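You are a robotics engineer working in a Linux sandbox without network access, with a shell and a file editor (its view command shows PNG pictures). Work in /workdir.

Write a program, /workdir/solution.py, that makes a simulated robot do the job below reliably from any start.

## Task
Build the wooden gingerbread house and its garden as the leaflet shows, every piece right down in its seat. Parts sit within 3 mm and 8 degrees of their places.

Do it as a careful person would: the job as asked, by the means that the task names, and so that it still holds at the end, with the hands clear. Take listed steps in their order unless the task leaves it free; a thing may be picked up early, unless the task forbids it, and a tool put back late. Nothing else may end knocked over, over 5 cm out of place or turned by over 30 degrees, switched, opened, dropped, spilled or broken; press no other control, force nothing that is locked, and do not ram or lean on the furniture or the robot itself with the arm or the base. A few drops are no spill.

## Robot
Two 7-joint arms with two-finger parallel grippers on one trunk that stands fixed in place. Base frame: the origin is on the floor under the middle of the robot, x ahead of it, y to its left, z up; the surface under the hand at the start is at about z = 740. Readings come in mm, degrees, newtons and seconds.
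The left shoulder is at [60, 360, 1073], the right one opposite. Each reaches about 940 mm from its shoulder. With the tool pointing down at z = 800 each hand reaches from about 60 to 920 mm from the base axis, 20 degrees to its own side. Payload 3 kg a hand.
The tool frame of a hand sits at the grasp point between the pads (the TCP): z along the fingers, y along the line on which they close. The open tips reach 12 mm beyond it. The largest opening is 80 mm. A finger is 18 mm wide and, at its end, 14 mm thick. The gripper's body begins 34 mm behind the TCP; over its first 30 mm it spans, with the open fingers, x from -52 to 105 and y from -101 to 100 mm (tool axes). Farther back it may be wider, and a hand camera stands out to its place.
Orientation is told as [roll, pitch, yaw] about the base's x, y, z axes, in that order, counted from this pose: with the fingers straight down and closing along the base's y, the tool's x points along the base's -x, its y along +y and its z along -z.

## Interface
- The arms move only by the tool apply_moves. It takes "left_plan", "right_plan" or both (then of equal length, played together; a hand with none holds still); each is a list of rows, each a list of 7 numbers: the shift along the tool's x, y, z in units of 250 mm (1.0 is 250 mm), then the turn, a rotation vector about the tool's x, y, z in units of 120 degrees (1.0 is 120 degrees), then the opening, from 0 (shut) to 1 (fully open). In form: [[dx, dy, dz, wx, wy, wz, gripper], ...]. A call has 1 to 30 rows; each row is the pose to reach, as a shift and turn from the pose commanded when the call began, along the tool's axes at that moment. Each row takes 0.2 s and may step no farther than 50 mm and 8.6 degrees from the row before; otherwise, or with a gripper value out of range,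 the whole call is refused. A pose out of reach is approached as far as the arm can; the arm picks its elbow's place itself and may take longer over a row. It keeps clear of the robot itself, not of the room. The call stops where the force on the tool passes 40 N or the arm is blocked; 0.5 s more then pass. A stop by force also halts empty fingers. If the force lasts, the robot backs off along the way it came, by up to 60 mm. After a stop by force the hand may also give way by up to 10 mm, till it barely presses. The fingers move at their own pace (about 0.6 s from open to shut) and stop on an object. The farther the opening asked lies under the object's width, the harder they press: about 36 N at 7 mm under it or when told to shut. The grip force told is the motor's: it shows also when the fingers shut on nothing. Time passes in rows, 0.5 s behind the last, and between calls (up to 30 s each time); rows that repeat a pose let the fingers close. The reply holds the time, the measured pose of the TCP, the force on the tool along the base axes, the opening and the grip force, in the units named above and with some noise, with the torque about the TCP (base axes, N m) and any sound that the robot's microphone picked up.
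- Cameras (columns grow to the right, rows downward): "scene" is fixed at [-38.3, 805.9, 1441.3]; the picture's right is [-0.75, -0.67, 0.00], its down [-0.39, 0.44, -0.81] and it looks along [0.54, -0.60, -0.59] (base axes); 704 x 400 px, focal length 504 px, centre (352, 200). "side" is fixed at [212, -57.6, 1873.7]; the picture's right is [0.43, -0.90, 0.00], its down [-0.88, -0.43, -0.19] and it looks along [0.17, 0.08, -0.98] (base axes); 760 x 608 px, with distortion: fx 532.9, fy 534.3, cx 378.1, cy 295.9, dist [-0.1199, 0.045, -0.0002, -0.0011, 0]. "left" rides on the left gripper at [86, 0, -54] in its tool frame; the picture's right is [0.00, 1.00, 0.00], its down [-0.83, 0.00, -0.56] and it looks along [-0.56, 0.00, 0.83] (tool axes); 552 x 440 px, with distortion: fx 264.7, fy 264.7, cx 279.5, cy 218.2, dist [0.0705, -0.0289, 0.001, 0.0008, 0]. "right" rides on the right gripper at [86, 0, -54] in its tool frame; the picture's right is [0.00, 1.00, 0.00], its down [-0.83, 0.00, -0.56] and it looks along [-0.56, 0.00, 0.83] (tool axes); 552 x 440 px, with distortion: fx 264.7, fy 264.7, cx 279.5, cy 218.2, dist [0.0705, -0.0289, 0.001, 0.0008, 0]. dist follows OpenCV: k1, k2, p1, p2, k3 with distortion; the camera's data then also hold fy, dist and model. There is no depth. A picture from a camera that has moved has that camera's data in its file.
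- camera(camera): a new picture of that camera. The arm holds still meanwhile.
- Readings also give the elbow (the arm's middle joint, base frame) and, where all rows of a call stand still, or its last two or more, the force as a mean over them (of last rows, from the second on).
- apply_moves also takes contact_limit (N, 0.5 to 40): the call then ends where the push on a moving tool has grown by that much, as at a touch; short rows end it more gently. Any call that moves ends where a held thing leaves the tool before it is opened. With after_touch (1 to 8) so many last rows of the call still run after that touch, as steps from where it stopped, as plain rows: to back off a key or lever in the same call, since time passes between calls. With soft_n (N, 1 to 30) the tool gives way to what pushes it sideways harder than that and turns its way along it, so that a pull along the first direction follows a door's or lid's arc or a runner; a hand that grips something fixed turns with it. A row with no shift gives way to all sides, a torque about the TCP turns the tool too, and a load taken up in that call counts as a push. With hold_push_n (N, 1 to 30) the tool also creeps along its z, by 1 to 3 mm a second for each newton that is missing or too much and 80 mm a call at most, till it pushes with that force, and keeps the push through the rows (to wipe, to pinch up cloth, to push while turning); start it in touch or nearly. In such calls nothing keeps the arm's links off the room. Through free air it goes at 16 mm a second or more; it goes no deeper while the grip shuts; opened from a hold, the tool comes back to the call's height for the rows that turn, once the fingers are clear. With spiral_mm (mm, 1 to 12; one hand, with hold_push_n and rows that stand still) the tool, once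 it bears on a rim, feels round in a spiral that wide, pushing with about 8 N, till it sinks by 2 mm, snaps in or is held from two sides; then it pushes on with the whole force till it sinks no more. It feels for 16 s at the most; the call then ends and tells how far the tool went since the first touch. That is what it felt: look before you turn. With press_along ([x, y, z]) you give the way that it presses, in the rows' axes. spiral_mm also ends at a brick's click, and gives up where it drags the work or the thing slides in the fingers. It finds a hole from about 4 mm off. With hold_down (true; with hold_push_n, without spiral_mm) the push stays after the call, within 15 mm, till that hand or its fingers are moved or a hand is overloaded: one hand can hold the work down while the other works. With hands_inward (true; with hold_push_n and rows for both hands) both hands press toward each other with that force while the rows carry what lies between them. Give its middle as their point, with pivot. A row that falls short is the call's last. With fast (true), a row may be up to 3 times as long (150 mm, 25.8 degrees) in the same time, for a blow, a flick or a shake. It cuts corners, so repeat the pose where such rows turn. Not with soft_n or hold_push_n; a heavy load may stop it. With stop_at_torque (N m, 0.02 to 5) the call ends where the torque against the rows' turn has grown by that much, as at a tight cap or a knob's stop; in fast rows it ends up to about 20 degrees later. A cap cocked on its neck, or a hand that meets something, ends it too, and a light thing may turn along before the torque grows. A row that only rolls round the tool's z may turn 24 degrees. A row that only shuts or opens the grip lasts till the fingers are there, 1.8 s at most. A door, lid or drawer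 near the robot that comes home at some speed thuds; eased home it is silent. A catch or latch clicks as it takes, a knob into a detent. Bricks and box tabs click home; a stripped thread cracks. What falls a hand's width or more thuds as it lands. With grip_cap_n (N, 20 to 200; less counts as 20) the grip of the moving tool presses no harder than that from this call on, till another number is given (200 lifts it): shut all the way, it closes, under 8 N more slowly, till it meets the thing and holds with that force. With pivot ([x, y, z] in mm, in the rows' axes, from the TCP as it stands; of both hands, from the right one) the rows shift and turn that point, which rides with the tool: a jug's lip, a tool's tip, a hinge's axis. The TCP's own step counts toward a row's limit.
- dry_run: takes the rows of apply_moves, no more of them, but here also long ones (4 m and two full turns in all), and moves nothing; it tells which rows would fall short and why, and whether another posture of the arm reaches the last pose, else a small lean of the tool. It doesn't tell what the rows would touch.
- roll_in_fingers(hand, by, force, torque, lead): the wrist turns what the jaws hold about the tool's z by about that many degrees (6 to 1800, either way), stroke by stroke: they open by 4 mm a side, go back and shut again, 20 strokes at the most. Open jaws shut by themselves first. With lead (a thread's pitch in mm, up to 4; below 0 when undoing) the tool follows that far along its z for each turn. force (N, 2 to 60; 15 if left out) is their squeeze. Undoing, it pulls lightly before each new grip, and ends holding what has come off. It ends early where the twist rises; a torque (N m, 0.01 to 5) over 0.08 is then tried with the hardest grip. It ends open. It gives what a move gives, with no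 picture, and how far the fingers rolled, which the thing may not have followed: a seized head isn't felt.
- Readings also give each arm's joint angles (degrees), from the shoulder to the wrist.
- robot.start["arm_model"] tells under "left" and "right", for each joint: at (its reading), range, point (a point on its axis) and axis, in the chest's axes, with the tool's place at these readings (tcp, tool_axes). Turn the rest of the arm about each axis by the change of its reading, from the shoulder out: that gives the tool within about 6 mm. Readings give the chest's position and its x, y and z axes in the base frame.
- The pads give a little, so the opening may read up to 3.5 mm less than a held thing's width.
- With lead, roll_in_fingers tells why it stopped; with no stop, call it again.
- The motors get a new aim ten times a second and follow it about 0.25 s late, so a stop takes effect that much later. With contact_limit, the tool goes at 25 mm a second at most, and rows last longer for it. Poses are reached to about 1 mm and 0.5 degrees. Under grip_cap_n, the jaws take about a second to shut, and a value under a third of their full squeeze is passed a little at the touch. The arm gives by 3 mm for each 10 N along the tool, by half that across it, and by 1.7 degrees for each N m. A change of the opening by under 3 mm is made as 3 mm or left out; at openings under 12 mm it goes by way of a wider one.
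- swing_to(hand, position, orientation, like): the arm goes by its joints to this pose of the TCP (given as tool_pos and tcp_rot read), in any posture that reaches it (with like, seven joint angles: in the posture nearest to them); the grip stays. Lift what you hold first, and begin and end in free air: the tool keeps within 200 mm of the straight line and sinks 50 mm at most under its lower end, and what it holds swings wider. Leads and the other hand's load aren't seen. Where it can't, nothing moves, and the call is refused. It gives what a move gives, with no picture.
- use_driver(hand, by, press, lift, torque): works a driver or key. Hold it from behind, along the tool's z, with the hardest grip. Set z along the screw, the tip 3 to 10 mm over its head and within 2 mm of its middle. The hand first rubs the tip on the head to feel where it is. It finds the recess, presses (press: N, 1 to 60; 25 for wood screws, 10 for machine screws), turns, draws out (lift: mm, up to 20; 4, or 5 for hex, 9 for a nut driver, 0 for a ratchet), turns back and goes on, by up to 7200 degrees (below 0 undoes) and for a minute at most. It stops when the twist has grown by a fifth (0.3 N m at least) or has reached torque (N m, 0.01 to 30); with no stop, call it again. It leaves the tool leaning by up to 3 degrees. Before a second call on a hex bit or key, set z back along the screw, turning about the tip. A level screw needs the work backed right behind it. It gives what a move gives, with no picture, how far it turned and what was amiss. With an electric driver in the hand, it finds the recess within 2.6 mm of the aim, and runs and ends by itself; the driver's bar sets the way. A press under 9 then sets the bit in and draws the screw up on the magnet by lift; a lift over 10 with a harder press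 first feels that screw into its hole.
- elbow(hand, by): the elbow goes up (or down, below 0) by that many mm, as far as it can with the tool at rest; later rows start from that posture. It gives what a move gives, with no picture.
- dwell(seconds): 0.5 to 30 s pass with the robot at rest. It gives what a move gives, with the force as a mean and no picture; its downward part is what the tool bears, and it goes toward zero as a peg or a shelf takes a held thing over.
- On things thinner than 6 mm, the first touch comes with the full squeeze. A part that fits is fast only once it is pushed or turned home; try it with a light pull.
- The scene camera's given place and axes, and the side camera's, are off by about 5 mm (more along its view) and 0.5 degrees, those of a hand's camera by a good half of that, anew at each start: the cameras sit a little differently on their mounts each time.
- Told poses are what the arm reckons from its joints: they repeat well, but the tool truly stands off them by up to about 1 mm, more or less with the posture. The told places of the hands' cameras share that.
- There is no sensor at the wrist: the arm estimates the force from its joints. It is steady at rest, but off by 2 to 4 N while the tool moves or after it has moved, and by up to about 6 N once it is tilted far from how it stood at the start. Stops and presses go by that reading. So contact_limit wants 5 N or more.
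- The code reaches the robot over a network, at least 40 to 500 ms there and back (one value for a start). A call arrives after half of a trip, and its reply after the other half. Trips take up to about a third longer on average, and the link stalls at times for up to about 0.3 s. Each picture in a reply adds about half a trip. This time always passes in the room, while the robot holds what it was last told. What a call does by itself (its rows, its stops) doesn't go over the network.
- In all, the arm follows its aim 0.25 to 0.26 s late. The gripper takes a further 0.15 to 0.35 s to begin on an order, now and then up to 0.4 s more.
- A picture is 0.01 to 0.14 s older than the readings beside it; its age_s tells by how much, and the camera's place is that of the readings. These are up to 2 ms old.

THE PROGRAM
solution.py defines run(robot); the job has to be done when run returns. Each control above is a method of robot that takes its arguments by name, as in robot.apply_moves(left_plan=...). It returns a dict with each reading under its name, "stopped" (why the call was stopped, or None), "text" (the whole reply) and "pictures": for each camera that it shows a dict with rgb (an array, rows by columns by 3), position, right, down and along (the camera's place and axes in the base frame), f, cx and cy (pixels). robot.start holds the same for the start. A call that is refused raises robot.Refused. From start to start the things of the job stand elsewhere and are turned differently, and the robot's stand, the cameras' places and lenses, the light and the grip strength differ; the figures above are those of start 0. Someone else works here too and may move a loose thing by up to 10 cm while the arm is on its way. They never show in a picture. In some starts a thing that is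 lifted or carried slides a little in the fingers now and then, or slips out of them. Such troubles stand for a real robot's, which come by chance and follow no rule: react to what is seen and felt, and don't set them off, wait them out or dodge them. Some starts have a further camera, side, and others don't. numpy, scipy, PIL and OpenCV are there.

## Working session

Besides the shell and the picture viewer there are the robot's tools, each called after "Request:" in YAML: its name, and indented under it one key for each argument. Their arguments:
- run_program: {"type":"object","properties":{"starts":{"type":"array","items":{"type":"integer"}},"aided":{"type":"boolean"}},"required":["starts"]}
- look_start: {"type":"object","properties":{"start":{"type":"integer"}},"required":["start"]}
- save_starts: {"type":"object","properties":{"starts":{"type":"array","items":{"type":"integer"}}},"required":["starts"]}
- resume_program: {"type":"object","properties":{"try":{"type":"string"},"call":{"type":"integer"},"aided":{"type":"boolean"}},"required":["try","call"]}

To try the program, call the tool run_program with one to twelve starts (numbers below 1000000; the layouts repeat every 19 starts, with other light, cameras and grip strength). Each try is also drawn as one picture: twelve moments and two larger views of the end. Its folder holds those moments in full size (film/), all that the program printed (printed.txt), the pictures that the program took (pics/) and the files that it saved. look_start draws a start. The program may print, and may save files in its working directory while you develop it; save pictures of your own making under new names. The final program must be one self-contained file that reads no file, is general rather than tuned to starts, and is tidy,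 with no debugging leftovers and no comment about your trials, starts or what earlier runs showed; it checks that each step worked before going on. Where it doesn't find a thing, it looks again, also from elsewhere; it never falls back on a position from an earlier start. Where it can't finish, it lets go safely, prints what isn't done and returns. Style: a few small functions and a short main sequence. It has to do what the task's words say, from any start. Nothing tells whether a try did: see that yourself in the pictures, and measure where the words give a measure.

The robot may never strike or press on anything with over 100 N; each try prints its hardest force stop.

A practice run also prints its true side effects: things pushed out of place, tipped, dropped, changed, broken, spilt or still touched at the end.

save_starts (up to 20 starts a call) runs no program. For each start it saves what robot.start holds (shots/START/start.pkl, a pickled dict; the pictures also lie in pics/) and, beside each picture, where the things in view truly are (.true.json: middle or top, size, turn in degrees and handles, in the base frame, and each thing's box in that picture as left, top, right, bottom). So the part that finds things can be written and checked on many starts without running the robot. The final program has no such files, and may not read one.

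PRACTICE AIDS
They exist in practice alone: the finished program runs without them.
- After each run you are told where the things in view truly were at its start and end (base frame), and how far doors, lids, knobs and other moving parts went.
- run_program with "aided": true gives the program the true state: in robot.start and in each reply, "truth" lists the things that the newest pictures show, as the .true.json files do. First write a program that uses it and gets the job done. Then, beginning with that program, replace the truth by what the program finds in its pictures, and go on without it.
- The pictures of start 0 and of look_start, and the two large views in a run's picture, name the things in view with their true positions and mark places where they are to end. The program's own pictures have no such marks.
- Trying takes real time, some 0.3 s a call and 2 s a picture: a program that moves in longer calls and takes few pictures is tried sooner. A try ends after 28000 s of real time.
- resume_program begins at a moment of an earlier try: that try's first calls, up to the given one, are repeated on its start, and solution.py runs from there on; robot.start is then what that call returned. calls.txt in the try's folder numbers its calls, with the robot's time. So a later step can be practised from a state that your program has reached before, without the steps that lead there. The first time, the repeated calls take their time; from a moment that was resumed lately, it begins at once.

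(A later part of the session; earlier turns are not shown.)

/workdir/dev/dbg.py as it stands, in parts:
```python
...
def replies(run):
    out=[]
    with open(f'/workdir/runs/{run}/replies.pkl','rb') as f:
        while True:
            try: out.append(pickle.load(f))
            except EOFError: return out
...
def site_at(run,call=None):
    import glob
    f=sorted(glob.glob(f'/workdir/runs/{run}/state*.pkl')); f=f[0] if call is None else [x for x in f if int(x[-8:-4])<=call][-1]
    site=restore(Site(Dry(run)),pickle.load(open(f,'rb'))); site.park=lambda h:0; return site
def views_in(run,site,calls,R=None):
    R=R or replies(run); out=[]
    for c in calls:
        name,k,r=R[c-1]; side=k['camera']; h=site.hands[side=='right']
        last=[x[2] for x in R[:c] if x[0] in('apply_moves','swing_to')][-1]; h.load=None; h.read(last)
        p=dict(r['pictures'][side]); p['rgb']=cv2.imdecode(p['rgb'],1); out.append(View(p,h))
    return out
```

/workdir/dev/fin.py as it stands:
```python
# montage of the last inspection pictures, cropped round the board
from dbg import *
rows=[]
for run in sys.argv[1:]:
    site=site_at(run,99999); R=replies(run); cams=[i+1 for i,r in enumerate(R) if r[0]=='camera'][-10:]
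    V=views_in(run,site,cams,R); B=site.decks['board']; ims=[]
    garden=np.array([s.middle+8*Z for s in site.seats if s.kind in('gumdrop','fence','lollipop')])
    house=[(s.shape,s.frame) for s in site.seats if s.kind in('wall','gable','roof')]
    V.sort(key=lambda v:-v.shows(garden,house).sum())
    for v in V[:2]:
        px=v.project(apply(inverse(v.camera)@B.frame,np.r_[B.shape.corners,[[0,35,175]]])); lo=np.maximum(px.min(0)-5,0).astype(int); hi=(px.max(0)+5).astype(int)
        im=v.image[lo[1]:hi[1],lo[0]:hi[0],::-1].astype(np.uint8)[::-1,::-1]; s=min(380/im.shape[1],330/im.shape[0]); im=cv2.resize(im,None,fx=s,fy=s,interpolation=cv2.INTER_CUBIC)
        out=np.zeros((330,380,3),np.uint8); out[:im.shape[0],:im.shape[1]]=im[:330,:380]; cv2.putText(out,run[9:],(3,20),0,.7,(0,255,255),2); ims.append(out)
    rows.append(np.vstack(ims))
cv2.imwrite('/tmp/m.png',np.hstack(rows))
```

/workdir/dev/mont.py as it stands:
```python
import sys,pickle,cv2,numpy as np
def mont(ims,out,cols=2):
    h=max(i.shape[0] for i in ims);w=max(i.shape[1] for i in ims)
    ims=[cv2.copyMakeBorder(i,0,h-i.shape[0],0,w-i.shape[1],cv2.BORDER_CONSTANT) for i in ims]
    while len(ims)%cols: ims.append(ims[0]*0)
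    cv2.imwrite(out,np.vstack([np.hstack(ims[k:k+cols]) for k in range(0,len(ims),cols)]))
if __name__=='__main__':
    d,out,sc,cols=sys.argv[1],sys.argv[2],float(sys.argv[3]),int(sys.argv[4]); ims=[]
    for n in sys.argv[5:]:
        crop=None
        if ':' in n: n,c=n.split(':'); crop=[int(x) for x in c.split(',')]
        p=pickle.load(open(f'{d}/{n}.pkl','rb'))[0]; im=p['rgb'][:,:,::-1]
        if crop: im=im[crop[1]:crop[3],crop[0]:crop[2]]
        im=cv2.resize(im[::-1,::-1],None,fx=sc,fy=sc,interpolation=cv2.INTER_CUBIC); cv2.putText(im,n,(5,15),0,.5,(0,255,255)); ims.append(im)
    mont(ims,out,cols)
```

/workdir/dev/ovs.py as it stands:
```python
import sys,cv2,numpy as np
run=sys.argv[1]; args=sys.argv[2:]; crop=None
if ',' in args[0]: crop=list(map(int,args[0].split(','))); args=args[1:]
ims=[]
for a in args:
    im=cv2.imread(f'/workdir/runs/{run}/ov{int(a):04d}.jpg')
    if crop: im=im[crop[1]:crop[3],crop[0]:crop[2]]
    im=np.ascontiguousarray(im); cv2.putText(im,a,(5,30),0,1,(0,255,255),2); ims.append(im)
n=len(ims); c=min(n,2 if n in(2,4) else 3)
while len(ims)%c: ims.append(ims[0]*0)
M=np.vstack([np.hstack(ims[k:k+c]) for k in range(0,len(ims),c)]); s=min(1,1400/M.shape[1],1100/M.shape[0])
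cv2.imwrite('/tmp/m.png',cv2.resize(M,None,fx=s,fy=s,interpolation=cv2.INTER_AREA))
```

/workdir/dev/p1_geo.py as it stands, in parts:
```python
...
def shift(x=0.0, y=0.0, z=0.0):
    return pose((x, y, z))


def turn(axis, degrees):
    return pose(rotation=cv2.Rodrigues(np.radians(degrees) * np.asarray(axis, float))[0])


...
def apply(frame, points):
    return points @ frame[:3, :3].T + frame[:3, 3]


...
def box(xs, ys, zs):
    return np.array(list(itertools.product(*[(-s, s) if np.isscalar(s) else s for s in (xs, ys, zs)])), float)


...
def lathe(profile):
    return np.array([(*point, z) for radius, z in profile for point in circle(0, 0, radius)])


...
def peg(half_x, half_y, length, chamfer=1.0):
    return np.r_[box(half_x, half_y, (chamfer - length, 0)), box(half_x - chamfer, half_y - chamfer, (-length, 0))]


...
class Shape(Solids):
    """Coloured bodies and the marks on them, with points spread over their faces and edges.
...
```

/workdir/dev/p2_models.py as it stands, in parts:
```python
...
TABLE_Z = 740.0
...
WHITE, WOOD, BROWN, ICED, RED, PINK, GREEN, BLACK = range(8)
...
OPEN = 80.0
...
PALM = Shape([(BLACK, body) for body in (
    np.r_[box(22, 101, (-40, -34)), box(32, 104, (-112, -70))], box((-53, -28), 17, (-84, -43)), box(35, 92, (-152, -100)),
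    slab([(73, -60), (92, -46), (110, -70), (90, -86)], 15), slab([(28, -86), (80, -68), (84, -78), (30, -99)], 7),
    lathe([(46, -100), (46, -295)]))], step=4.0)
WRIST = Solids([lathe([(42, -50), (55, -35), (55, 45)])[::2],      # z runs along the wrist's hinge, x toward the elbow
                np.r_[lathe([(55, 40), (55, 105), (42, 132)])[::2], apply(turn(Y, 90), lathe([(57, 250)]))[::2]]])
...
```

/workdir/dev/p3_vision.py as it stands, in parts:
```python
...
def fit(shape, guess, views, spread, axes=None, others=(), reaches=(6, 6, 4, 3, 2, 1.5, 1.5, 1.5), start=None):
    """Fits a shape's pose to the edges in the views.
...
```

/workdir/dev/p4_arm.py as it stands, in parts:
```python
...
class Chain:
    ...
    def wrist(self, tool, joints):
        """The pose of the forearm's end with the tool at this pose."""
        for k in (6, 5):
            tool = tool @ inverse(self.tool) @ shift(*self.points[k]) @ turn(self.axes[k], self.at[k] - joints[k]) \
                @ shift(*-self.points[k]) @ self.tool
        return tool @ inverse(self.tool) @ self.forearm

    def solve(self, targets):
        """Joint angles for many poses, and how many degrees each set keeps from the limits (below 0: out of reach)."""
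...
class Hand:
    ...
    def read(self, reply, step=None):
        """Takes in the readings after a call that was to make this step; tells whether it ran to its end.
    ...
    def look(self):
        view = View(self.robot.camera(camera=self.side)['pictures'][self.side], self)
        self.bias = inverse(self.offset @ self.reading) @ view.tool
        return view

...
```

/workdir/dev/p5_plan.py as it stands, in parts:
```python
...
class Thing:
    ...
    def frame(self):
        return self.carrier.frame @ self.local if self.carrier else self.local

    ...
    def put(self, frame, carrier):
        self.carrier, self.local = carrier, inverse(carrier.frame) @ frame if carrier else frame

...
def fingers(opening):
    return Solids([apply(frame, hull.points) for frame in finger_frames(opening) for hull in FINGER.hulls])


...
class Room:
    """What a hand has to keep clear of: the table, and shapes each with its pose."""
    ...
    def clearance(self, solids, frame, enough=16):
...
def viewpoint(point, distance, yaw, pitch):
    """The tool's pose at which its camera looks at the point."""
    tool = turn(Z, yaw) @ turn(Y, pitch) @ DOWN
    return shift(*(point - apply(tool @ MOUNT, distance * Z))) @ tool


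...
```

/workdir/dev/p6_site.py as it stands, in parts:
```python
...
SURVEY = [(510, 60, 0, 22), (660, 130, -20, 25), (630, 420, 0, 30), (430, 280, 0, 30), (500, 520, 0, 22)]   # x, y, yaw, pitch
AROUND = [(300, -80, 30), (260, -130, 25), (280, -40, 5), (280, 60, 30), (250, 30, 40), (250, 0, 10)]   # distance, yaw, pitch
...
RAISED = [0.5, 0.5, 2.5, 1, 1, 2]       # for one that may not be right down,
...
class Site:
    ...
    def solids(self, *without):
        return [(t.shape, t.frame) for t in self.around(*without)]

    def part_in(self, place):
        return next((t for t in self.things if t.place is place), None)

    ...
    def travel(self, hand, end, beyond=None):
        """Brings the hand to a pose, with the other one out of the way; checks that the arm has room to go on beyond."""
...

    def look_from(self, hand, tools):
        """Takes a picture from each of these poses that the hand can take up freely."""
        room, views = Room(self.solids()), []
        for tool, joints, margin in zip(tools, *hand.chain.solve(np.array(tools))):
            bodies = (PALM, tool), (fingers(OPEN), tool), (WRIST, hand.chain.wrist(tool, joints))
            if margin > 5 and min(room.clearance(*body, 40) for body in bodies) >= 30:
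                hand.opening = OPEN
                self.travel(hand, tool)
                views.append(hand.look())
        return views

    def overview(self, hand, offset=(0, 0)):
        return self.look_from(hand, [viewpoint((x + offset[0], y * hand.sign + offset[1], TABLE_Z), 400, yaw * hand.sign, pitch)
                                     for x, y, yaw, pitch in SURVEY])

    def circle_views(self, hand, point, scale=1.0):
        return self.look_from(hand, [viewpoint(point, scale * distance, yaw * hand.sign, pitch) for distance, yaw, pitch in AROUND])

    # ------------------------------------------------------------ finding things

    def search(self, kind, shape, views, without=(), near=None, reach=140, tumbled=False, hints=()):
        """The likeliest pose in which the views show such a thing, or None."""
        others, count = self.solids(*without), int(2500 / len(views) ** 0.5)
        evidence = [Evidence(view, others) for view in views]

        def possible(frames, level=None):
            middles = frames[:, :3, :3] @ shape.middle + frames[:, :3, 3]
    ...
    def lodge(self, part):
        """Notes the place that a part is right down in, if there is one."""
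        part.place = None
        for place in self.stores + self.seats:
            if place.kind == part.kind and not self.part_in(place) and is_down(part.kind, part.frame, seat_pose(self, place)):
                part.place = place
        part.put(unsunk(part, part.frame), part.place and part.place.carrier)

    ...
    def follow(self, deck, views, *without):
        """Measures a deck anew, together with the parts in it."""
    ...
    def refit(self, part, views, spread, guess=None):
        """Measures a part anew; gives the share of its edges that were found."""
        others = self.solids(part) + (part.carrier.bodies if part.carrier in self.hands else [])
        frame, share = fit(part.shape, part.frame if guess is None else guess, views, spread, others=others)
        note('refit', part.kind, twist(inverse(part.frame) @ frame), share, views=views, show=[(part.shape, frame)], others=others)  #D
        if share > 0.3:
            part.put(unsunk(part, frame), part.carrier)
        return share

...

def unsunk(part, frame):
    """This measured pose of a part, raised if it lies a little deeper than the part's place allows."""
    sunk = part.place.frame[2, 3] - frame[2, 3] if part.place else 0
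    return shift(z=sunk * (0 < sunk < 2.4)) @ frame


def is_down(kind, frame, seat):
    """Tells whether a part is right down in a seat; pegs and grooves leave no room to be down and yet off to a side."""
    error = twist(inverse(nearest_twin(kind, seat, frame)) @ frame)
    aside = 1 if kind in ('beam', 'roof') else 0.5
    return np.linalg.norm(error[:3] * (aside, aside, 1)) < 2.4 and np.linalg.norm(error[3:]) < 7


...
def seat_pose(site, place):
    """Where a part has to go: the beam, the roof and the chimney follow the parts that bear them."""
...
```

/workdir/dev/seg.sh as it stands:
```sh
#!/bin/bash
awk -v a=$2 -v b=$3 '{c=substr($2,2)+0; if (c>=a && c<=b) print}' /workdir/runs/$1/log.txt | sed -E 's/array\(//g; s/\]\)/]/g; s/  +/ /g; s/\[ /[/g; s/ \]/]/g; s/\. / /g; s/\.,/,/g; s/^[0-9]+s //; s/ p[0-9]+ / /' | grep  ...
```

```bash
cd /workdir/dev; ls ../runs/026_start24 | grep -v "^ov\|^state"; cat chk.py; ./seg.sh 026_start24 475 570 "follow" 170 | grep -v "refit \(post\|roof\|wall\|gable\|beam\|chim\|lolli\|fence\)" | head -50; python fin.py 026_start22 026_start24 026_start25 026_start26
```

```text
calls.txt
film
film.png
log.txt
pics
printed.txt
replies.pkl
solution.py
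start.pkl
# stdin: one line a start: name; board x y yaw; then x y z of 4 posts, 2 walls, 2 gables, beam, 2 roofs, chimney, 2 lollipops, gumdrop
from dbg import *
kinds=['post']*4+['wall']*2+['gable']*2+['beam']+['roof']*2+['chimney']+['lollipop']*2+['gumdrop']
for l in sys.stdin:
    a=l.split(); n=np.array(a[1:],float); P=n[3:].reshape(-1,3); out=[]
    for d in np.linspace(-.5,.5,11):
        B=shift(n[0],n[1],758)@turn(Z,n[2]+d)
        out.append([min(np.linalg.norm(apply(B@s,SHAPES[k].middle)-p) for s in SEATS[k]) for k,p in zip(kinds,P)])
    e=min(out,key=lambda e:np.sum(np.square(e)[:4])+np.sum(np.square(e)[-3:])); print(a[0],np.round(e,1),'max',round(max(e),1))
c475 LEG gumdrop left 12.6 18 0.25 [0 0 16 0 55 0.] goal 
c479 refit gumdrop [0.53 0.41 -0.05 -0 0.02 0.06] 0.6 #207
c481 refit gumdrop [-0.13 0.17 -0.26 0 0 -0.05] 0.56 #208
c481 refit gumdrop [0.16 -0.07 -0.38 0 0 -0.02] 0.63 #209
c485 gripped gumdrop 16.8 [0.26 0.01 -0.41 0.11 0.1 -0.13] 
c489 load gumdrop [-0.02 -0.04 0.25 0 0.05 0.01] 0.85 still 0.85 #210
c491 load gumdrop [-1.98 -0.06 1.51 0.01 0.02 0.01] 0.7 MOVED 0.51 #212
c496 pushed gumdrop True [0.19 -0.1 -3.94 0.05 0.05 0.33] 
c500 refit gumdrop [-0.01 0.65 -3.08 -0.33 0.03 -0.06] 0.58 #215
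c500 refit gumdrop [0 0.01 0.06 -0.01 0 0.01] 0.56 #217
c500 left gumdrop 0.56 1 [-0.01 0.66 -3.02 -0.34 0.03 -0.05] 
c500 TROUBLE the gumdrop did not stay in its place 
c505 refit gumdrop [0.09 0.4 -0.11 0.01 -0 0.12] 0.66 #225
c505 search gumdrop [([509, 85, 757.], 1.0, 0.62), ([508, 85, 756.], 1.0, 0.59), ([508, 85, 755.], 1.0, 0.56), ([509, 86, 760.], 1.0, 0.49)] #226
c505 search gumdrop [([508, 85, 755.], 1.0, 0.6), ([508, 85, 756.], 1.0, 0.59), ([508, 85, 754.], 1.0, 0.56), ([509, 86, 760.], 1.0, 0.49)] #227
c506 LEG lollipop left 0.2 10 0.25 [0 0 67 0 -10 0.] hole 
c516 gripped lollipop 9.6 [-0.03 -0.23 -0.18 0.11 -0.2 -0.09] 
c520 load lollipop [0.06 -0.04 0.15 -0.03 -0.29 0.05] 0.85 still 0.85 #234
c522 load lollipop [0.12 -0.03 0.12 0.11 -0.05 0.03] 0.78 still 0.78 #236
c526 pushed lollipop True [-0.37 0.21 -0.09 -0.01 0.09 -0.32] 
c542 left lollipop 0.5 7 [-1.48 -0.55 -0 -0.61 0.94 1.6] 
c545 LEG gumdrop right 8.9 20 20.0 [1.36 -0.3 23.68 -21.32 -27.48 -60.65] spot 
c548 refit gumdrop [-0.43 -0.26 -0.28 0.05 -0.06 0.05] 0.31 #242
c548 search gumdrop [([508, 87, 767.], 0.0, 0.37), ([508, 87, 767.], 0.0, 0.37), ([508, 88, 767.], 0.0, 0.37), ([508, 87, 767.], 0.0, 0.34)] #243
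c548 refit gumdrop [-0.11 0.03 -0.18 0.06 -0.08 -5.] 0.53 #244
c550 LEG gumdrop left 11.6 18 2 [5.6 -6.67 14.79 39.45 -18.39 125.11] hole 
c553 refit gumdrop [-0.28 -0.23 -1.46 0.28 -0.37 -0.] 0.21 #245
c553 search gumdrop [([508, 85, 774.], 1.0, 0.0), ([507, 85, 774.], 1.0, 0.0), ([507, 85, 774.], 1.0, 0.0), ([508, 87, 774.], 1.0, 0.0)] #246
c553 TROUBLE the gumdrop is not where it was 
c558 refit gumdrop [0.07 -0.04 -0.1 0 0 0.21] 0.7 #253
c558 search gumdrop [([509, 86, 760.], 1.0, 0.55), ([509, 86, 760.], 1.0, 0.51), ([509, 86, 768.], 0.99, 0.36), ([507, 84, 753.], 0.31, 0.32)] #254
c558 search gumdrop [([508, 86, 757.], 1.0, 0.61), ([508, 86, 758.], 1.0, 0.59), ([509, 86, 760.], 1.0, 0.55), ([507, 86, 753.], 0.47, 0.31)] #255
c561 LEG gumdrop right 7.8 18 2 [0 -0.39 22.44 -27.47 -27.47 -86.92] hole 
c564 refit gumdrop [-0.55 -0.46 0.68 0.07 0.02 -0.01] 0.31 #256
c564 search gumdrop [([508, 87, 767.], -0.0, 0.36), ([508, 87, 767.], -0.0, 0.34), ([508, 87, 767.], -0.0, 0.34), ([508, 87, 767.], -0.0, 0.0)] #257
c564 refit gumdrop [-0.02 0.08 -0.4 0.03 -0.41 -5.] 0.5 #258
c566 LEG gumdrop left 8.9 18 2 [1.51 -8.57 14.79 30.44 -25.54 96.52] hole 
c569 refit gumdrop [-0.64 -0.01 -1.1 -0.07 0.57 -0.] 0.2 #259
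c569 search gumdrop [([508, 87, 774.], 1.0, 0.21), ([509, 87, 774.], 1.0, 0.13), ([506, 86, 774.], 1.0, 0.0), ([508, 87, 774.], 1.0, 0.0)] #260
c569 TROUBLE the gumdrop is not where it was 
```

View /tmp/m.png

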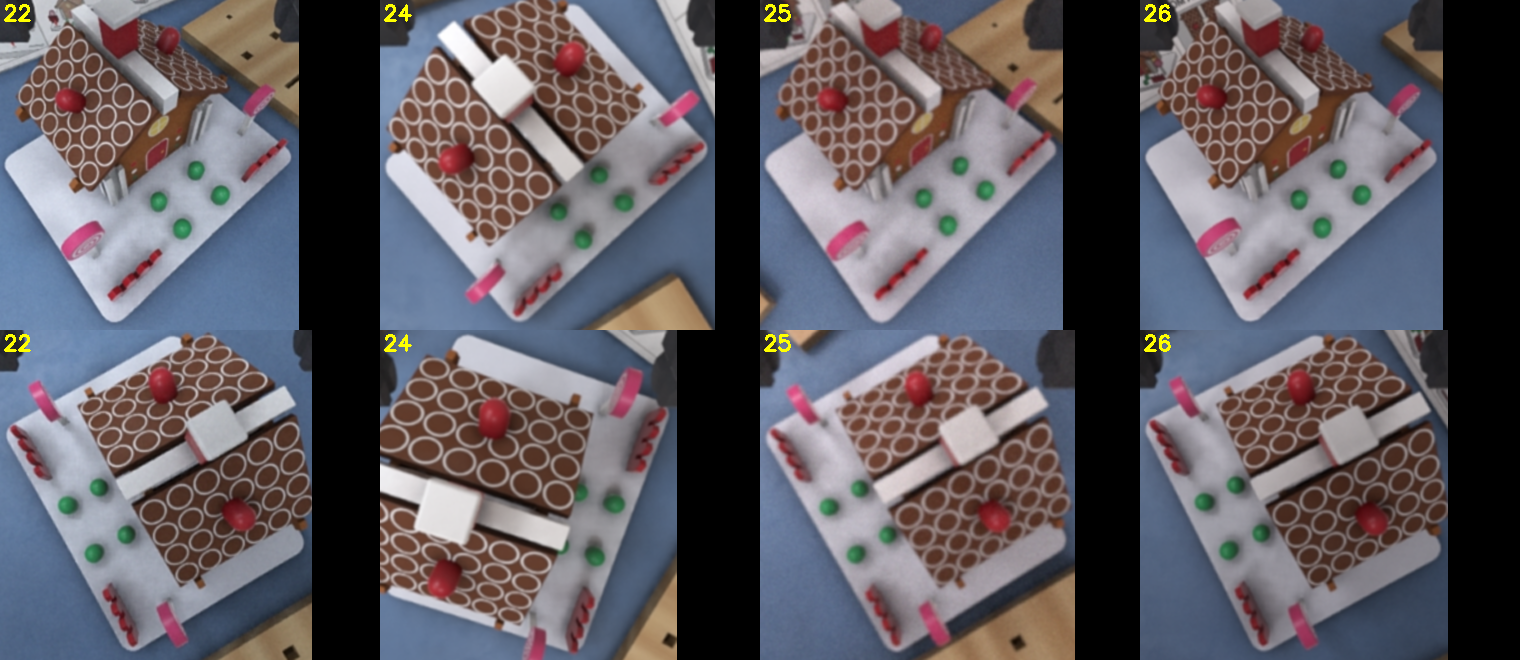

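```bash
cd /workdir/dev; python ovs.py 026_start24 350,100,750,500 209 210 212 215 227 242 243 245 326; ./seg.sh 026_start24 500 506 "zzz" 170 | grep "follow\|lolli"; ./seg.sh 026_start24 526 544 "zzz" 170;
```

```text
c500 follow board [-0.11 -0.13 0.05 0.05 0.11 0.11] 0.65 #214
c500 follow board [0.02 0.05 -0.1 0.05 -0.09 -0.04] 0.69 #216
c505 follow tray [0.05 0.66 -0.5 0.01 -0.04 0.] 0.86 #218
c505 follow board [0.08 0.15 0.33 -0 0.1 -0.04] 0.74 #219
c505 refit lollipop [0.17 -0.25 -0.58 -0.33 -0.84 -0.84] 0.7 #220
c505 refit lollipop [0.15 0.03 -1.65 0.31 -0.79 0.23] 0.75 #221
c506 LEG lollipop left 0.2 10 0.25 [0 0 67 0 -10 0.] hole 
c526 pushed lollipop True [-0.37 0.21 -0.09 -0.01 0.09 -0.32] 
c530 follow tray [-0.19 0.01 0.28 -0.04 0.03 0.] 0.87 #238
c530 refit lollipop [0.04 -0.08 0.72 -0.05 -0.08 -0.12] 0.61 #239
c542 follow tray [-0.02 0.49 0.06 0.12 0.01 0.04] 0.86 #240
c542 refit lollipop [-1.52 -0.47 -1.63 -0.56 1.01 1.72] 0.5 #241
c542 left lollipop 0.5 7 [-1.48 -0.55 -0 -0.61 0.94 1.6] 
```

View /tmp/m.png

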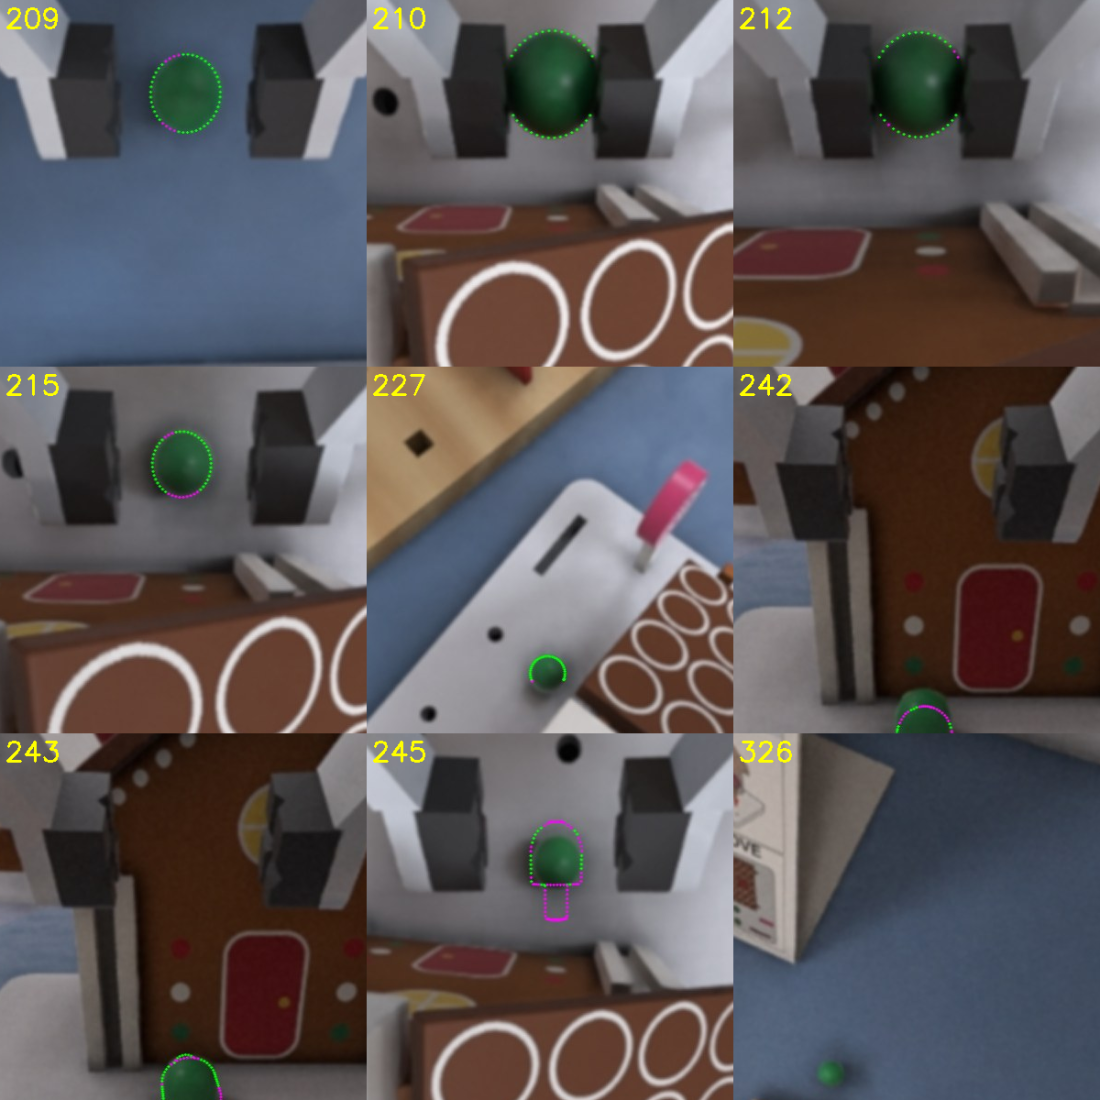

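```bash
cd /workdir/dev; ./seg.sh 026_start24 601 650 "zzz" 190 | grep "lolli" | head; python - <<'E'
s=open('p6_site.py').read()
a=s.index("    def look_from("); b=s.index("    # ------------------------------------------------------------ finding things")
s=s[:a]+'''    def look_from(self, hand, choices):
        """For each list of poses, takes a picture from the first that the hand can take up freely."""
        room, views = Room(self.solids()), []
        for tools in choices:
            for tool, joints, margin in zip(tools, *hand.chain.solve(np.array(tools))):
                bodies = (PALM, tool), (fingers(OPEN), tool), (WRIST, hand.chain.wrist(tool, joints))
                if margin > 5 and min(room.clearance(*body, 40) for body in bodies) >= 30:
                    hand.opening = OPEN
                    self.travel(hand, tool)
                    views.append(hand.look())
                    break
        return views

    def overview(self, hand, offset=(0, 0)):
        return self.look_from(hand, [[viewpoint((x + offset[0], y * hand.sign + offset[1], TABLE_Z), 400, yaw * hand.sign, pitch)]
                                     for x, y, yaw, pitch in SURVEY])

    def circle_views(self, hand, point, scale=1.0):
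        return self.look_from(hand, [[viewpoint(point, scale * distance + more, yaw * hand.sign, pitch) for more in (0, 50, 100)]
                                     for distance, yaw, pitch in AROUND])

'''+s[b:]
s=s.replace("""    \"\"\"This measured pose of a part, raised if it lies a little deeper than the part's place allows.\"\"\"
    sunk = part.place.frame[2, 3] - frame[2, 3] if part.place else 0
    return shift(z=sunk * (0 < sunk < 2.4)) @ frame
""","""    \"\"\"This measured pose of a part, raised if it lies a little deeper than the place allows, as it may in a view from above.\"\"\"
    sunk = place.frame[2, 3] - frame[2, 3] if place else 0
    return shift(z=sunk * (0 < sunk < 8)) @ frame
""").replace("def unsunk(part, frame):","def unsunk(frame, place):")
s=s.replace("part.put(unsunk(part, frame), part.carrier)","part.put(unsunk(frame, part.place), part.carrier)")
s=s.replace("""            if place.kind == part.kind and not self.part_in(place) and is_down(part.kind, part.frame, seat_pose(self, place)):
                part.place = place
        part.put(unsunk(part, part.frame), part.place and part.place.carrier)""","""            if place.kind == part.kind and not self.part_in(place) \\
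                    and is_down(part.kind, unsunk(part.frame, place), seat_pose(self, place)):
                part.place = place
        part.put(unsunk(part.frame, part.place), part.place and part.place.carrier)""")
open('p6_site.py','w').write(s)
E
grep -n "unsunk\|look_from" p*.py | cut -c1-140
```

```text
c606 refit lollipop [0.1 0.14 -2.65 0.06 -0.39 0.19] 0.74 #292
c612 refit lollipop [0.05 0.13 -1.87 0.11 -0.79 -0.6] 0.65 #301
c612 search lollipop [([638, 115, 791.], 1.0, 0.31), ([638, 115, 791.], 1.0, 0.29), ([645, 119, 791.], 0.97, 0.29), ([584, 221, 763.], 0.0, 0.0)] #306
c620 refit lollipop [0.02 0.28 -1.35 0.22 -0.63 -0.1] 0.65 #311
c620 search lollipop [([638, 115, 791.], 1.0, 0.33), ([638, 115, 791.], 1.0, 0.3), ([291, 182, 745.], -0.0, 0.05), ([314, 179, 767.], -0.42, 0.04)] #317
c643 refit lollipop [0.37 -0.09 -1.29 -0.14 -1.96 -0.37] 0.79 #321
c643 search lollipop [([639, 116, 791.], 1.0, 0.54), ([639, 116, 791.], 1.0, 0.53), ([644, 117, 791.], 0.98, 0.37), ([645, 117, 792.], 0.97, 0.37)] #326
c648 search lollipop [([638, 116, 791.], 1.0, 0.49), ([639, 116, 791.], 1.0, 0.48), ([639, 116, 791.], 1.0, 0.45), ([644, 117, 791.], 0.98, 0.36)] #328
c650 LEG lollipop right 0.2 10 0.25 [0 0 67 0 -10 0.] goal 
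p6_site.py:76:    def look_from(self, hand, choices):
p6_site.py:90:        return self.look_from(hand, [[viewpoint((x + offset[0], y * hand.sign + offset[1], TABLE_Z), 400, yaw * hand.sign, pit
p6_site.py:94:        return self.look_from(hand, [[viewpoint(point, scale * distance + more, yaw * hand.sign, pitch) for more in (0, 50, 10
p6_site.py:154:                    and is_down(part.kind, unsunk(part.frame, place), seat_pose(self, place)):
p6_site.py:156:        part.put(unsunk(part.frame, part.place), part.place and part.place.carrier)
p6_site.py:281:            part.put(unsunk(frame, part.place), part.carrier)
p6_site.py:345:def unsunk(frame, place):
```

```bash
cd /workdir/dev; cat > t64.py <<'E'
from dbg import *
def lol(c,r,h): 
    disc = apply(shift(z=c) @ turn(X, 90), lathe([(r, -h), (r, h)]))
    return Shape([(PINK, disc), (WHITE, box(3.5, 3.5, (0, c-r+1))), (WHITE, peg(3.5, 3.5, 12))], step=1.5)
cases=[]
for run in ('026_start22','026_start25','026_start26','018_start21'):
    R=replies(run); site=site_at(run,10000)
    cams=[n for n,(a,k,r) in enumerate(R,1) if a=='camera'][-10:]
    vs=views_in(run,site,cams,R); site.follow(site.decks['board'],vs)
    for p in site.things:
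        if p.kind=='lollipop': cases.append((vs,p.place.frame,site.solids(p)))
for c,r,h in [(63,17,5),(62,17,5),(61,17,5),(62,16.5,5),(62,16,5),(63,16,5),(62,17,4.7),(61.5,16.5,5)]:
    S=lol(c,r,h); o=[]
    for vs,F,others in cases:
        f,s=fit(S,F,vs,[.5,.5,.01,1,1,2],others=others); f2,s2=fit(S,F,vs,RAISED,others=others); o.append((s,s2,(f2-F)[2,3]))
    print(c,r,h,np.mean(o,0),np.std(o,0))
E
OMP_NUM_THREADS=1 python t64.py; cat ../runs/026*/log.txt ../runs/018*/log.txt | awk '/ pushed /&&/True/{k=$5; s=$0; sub(/.*\[/,"",s); split(s,a," "); n[k]++; m[k]+=a[3]} END{for(k in n) print k,n[k],m[k]/n[k]}'
```

```text
63 17 5 [ 0.76  0.77 -1.26] [0.05 0.05 0.4 ]
62 17 5 [ 0.77  0.77 -0.27] [0.05 0.05 0.4 ]
61 17 5 [0.77 0.77 0.72] [0.05 0.05 0.4 ]
62 16.5 5 [0.77 0.77 0.17] [0.05 0.05 0.39]
62 16 5 [0.75 0.75 0.43] [0.05 0.05 0.42]
63 16 5 [ 0.75  0.75 -0.46] [0.05 0.05 0.44]
62 17 4.7 [0.76 0.76 0.18] [0.05 0.05 0.49]
61.5 16.5 5 [0.76 0.77 0.66] [0.05 0.05 0.38]
gable 16 0.598125
fence 16 0.226875
chimney 8 -0.8375
beam 6 -0.73
lollipop 17 0.0752941
wall 16 -0.119375
roof 16 0.326875
post 32 -0.0575
gumdrop 31 -0.480645
```

```bash
cd /workdir/dev; wc -l p*.py d_debug.py; cat build.sh; ls ../runs | tail -8
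```

```text
   219 p1_geo.py
   152 p2_models.py
   347 p3_vision.py
   163 p4_arm.py
   460 p5_plan.py
   378 p6_site.py
   407 p7_task.py
    88 d_debug.py
  2214 total
#!/bin/bash
# ./build.sh -> debug build; ./build.sh final -> tidy build
cd /workdir/dev
if [ "$1" = final ]; then cat p[1-9]_*.py | grep -v '#D$' > ../solution.py; else cat p[1-9]_*.py d_debug.py > ../solution.py; fi
if [ "$1" = resume ]; then echo "RESUME = '$(base64 -w0 ../runs/$2/state$(printf %04d $3).pkl)'" >> ../solution.py; fi
python -c "import ast;ast.parse(open('../solution.py').read())"; wc -l ../solution.py
022_start10
023_start9
024_start11
025_start10
026_start22
026_start24
026_start25
026_start26
```

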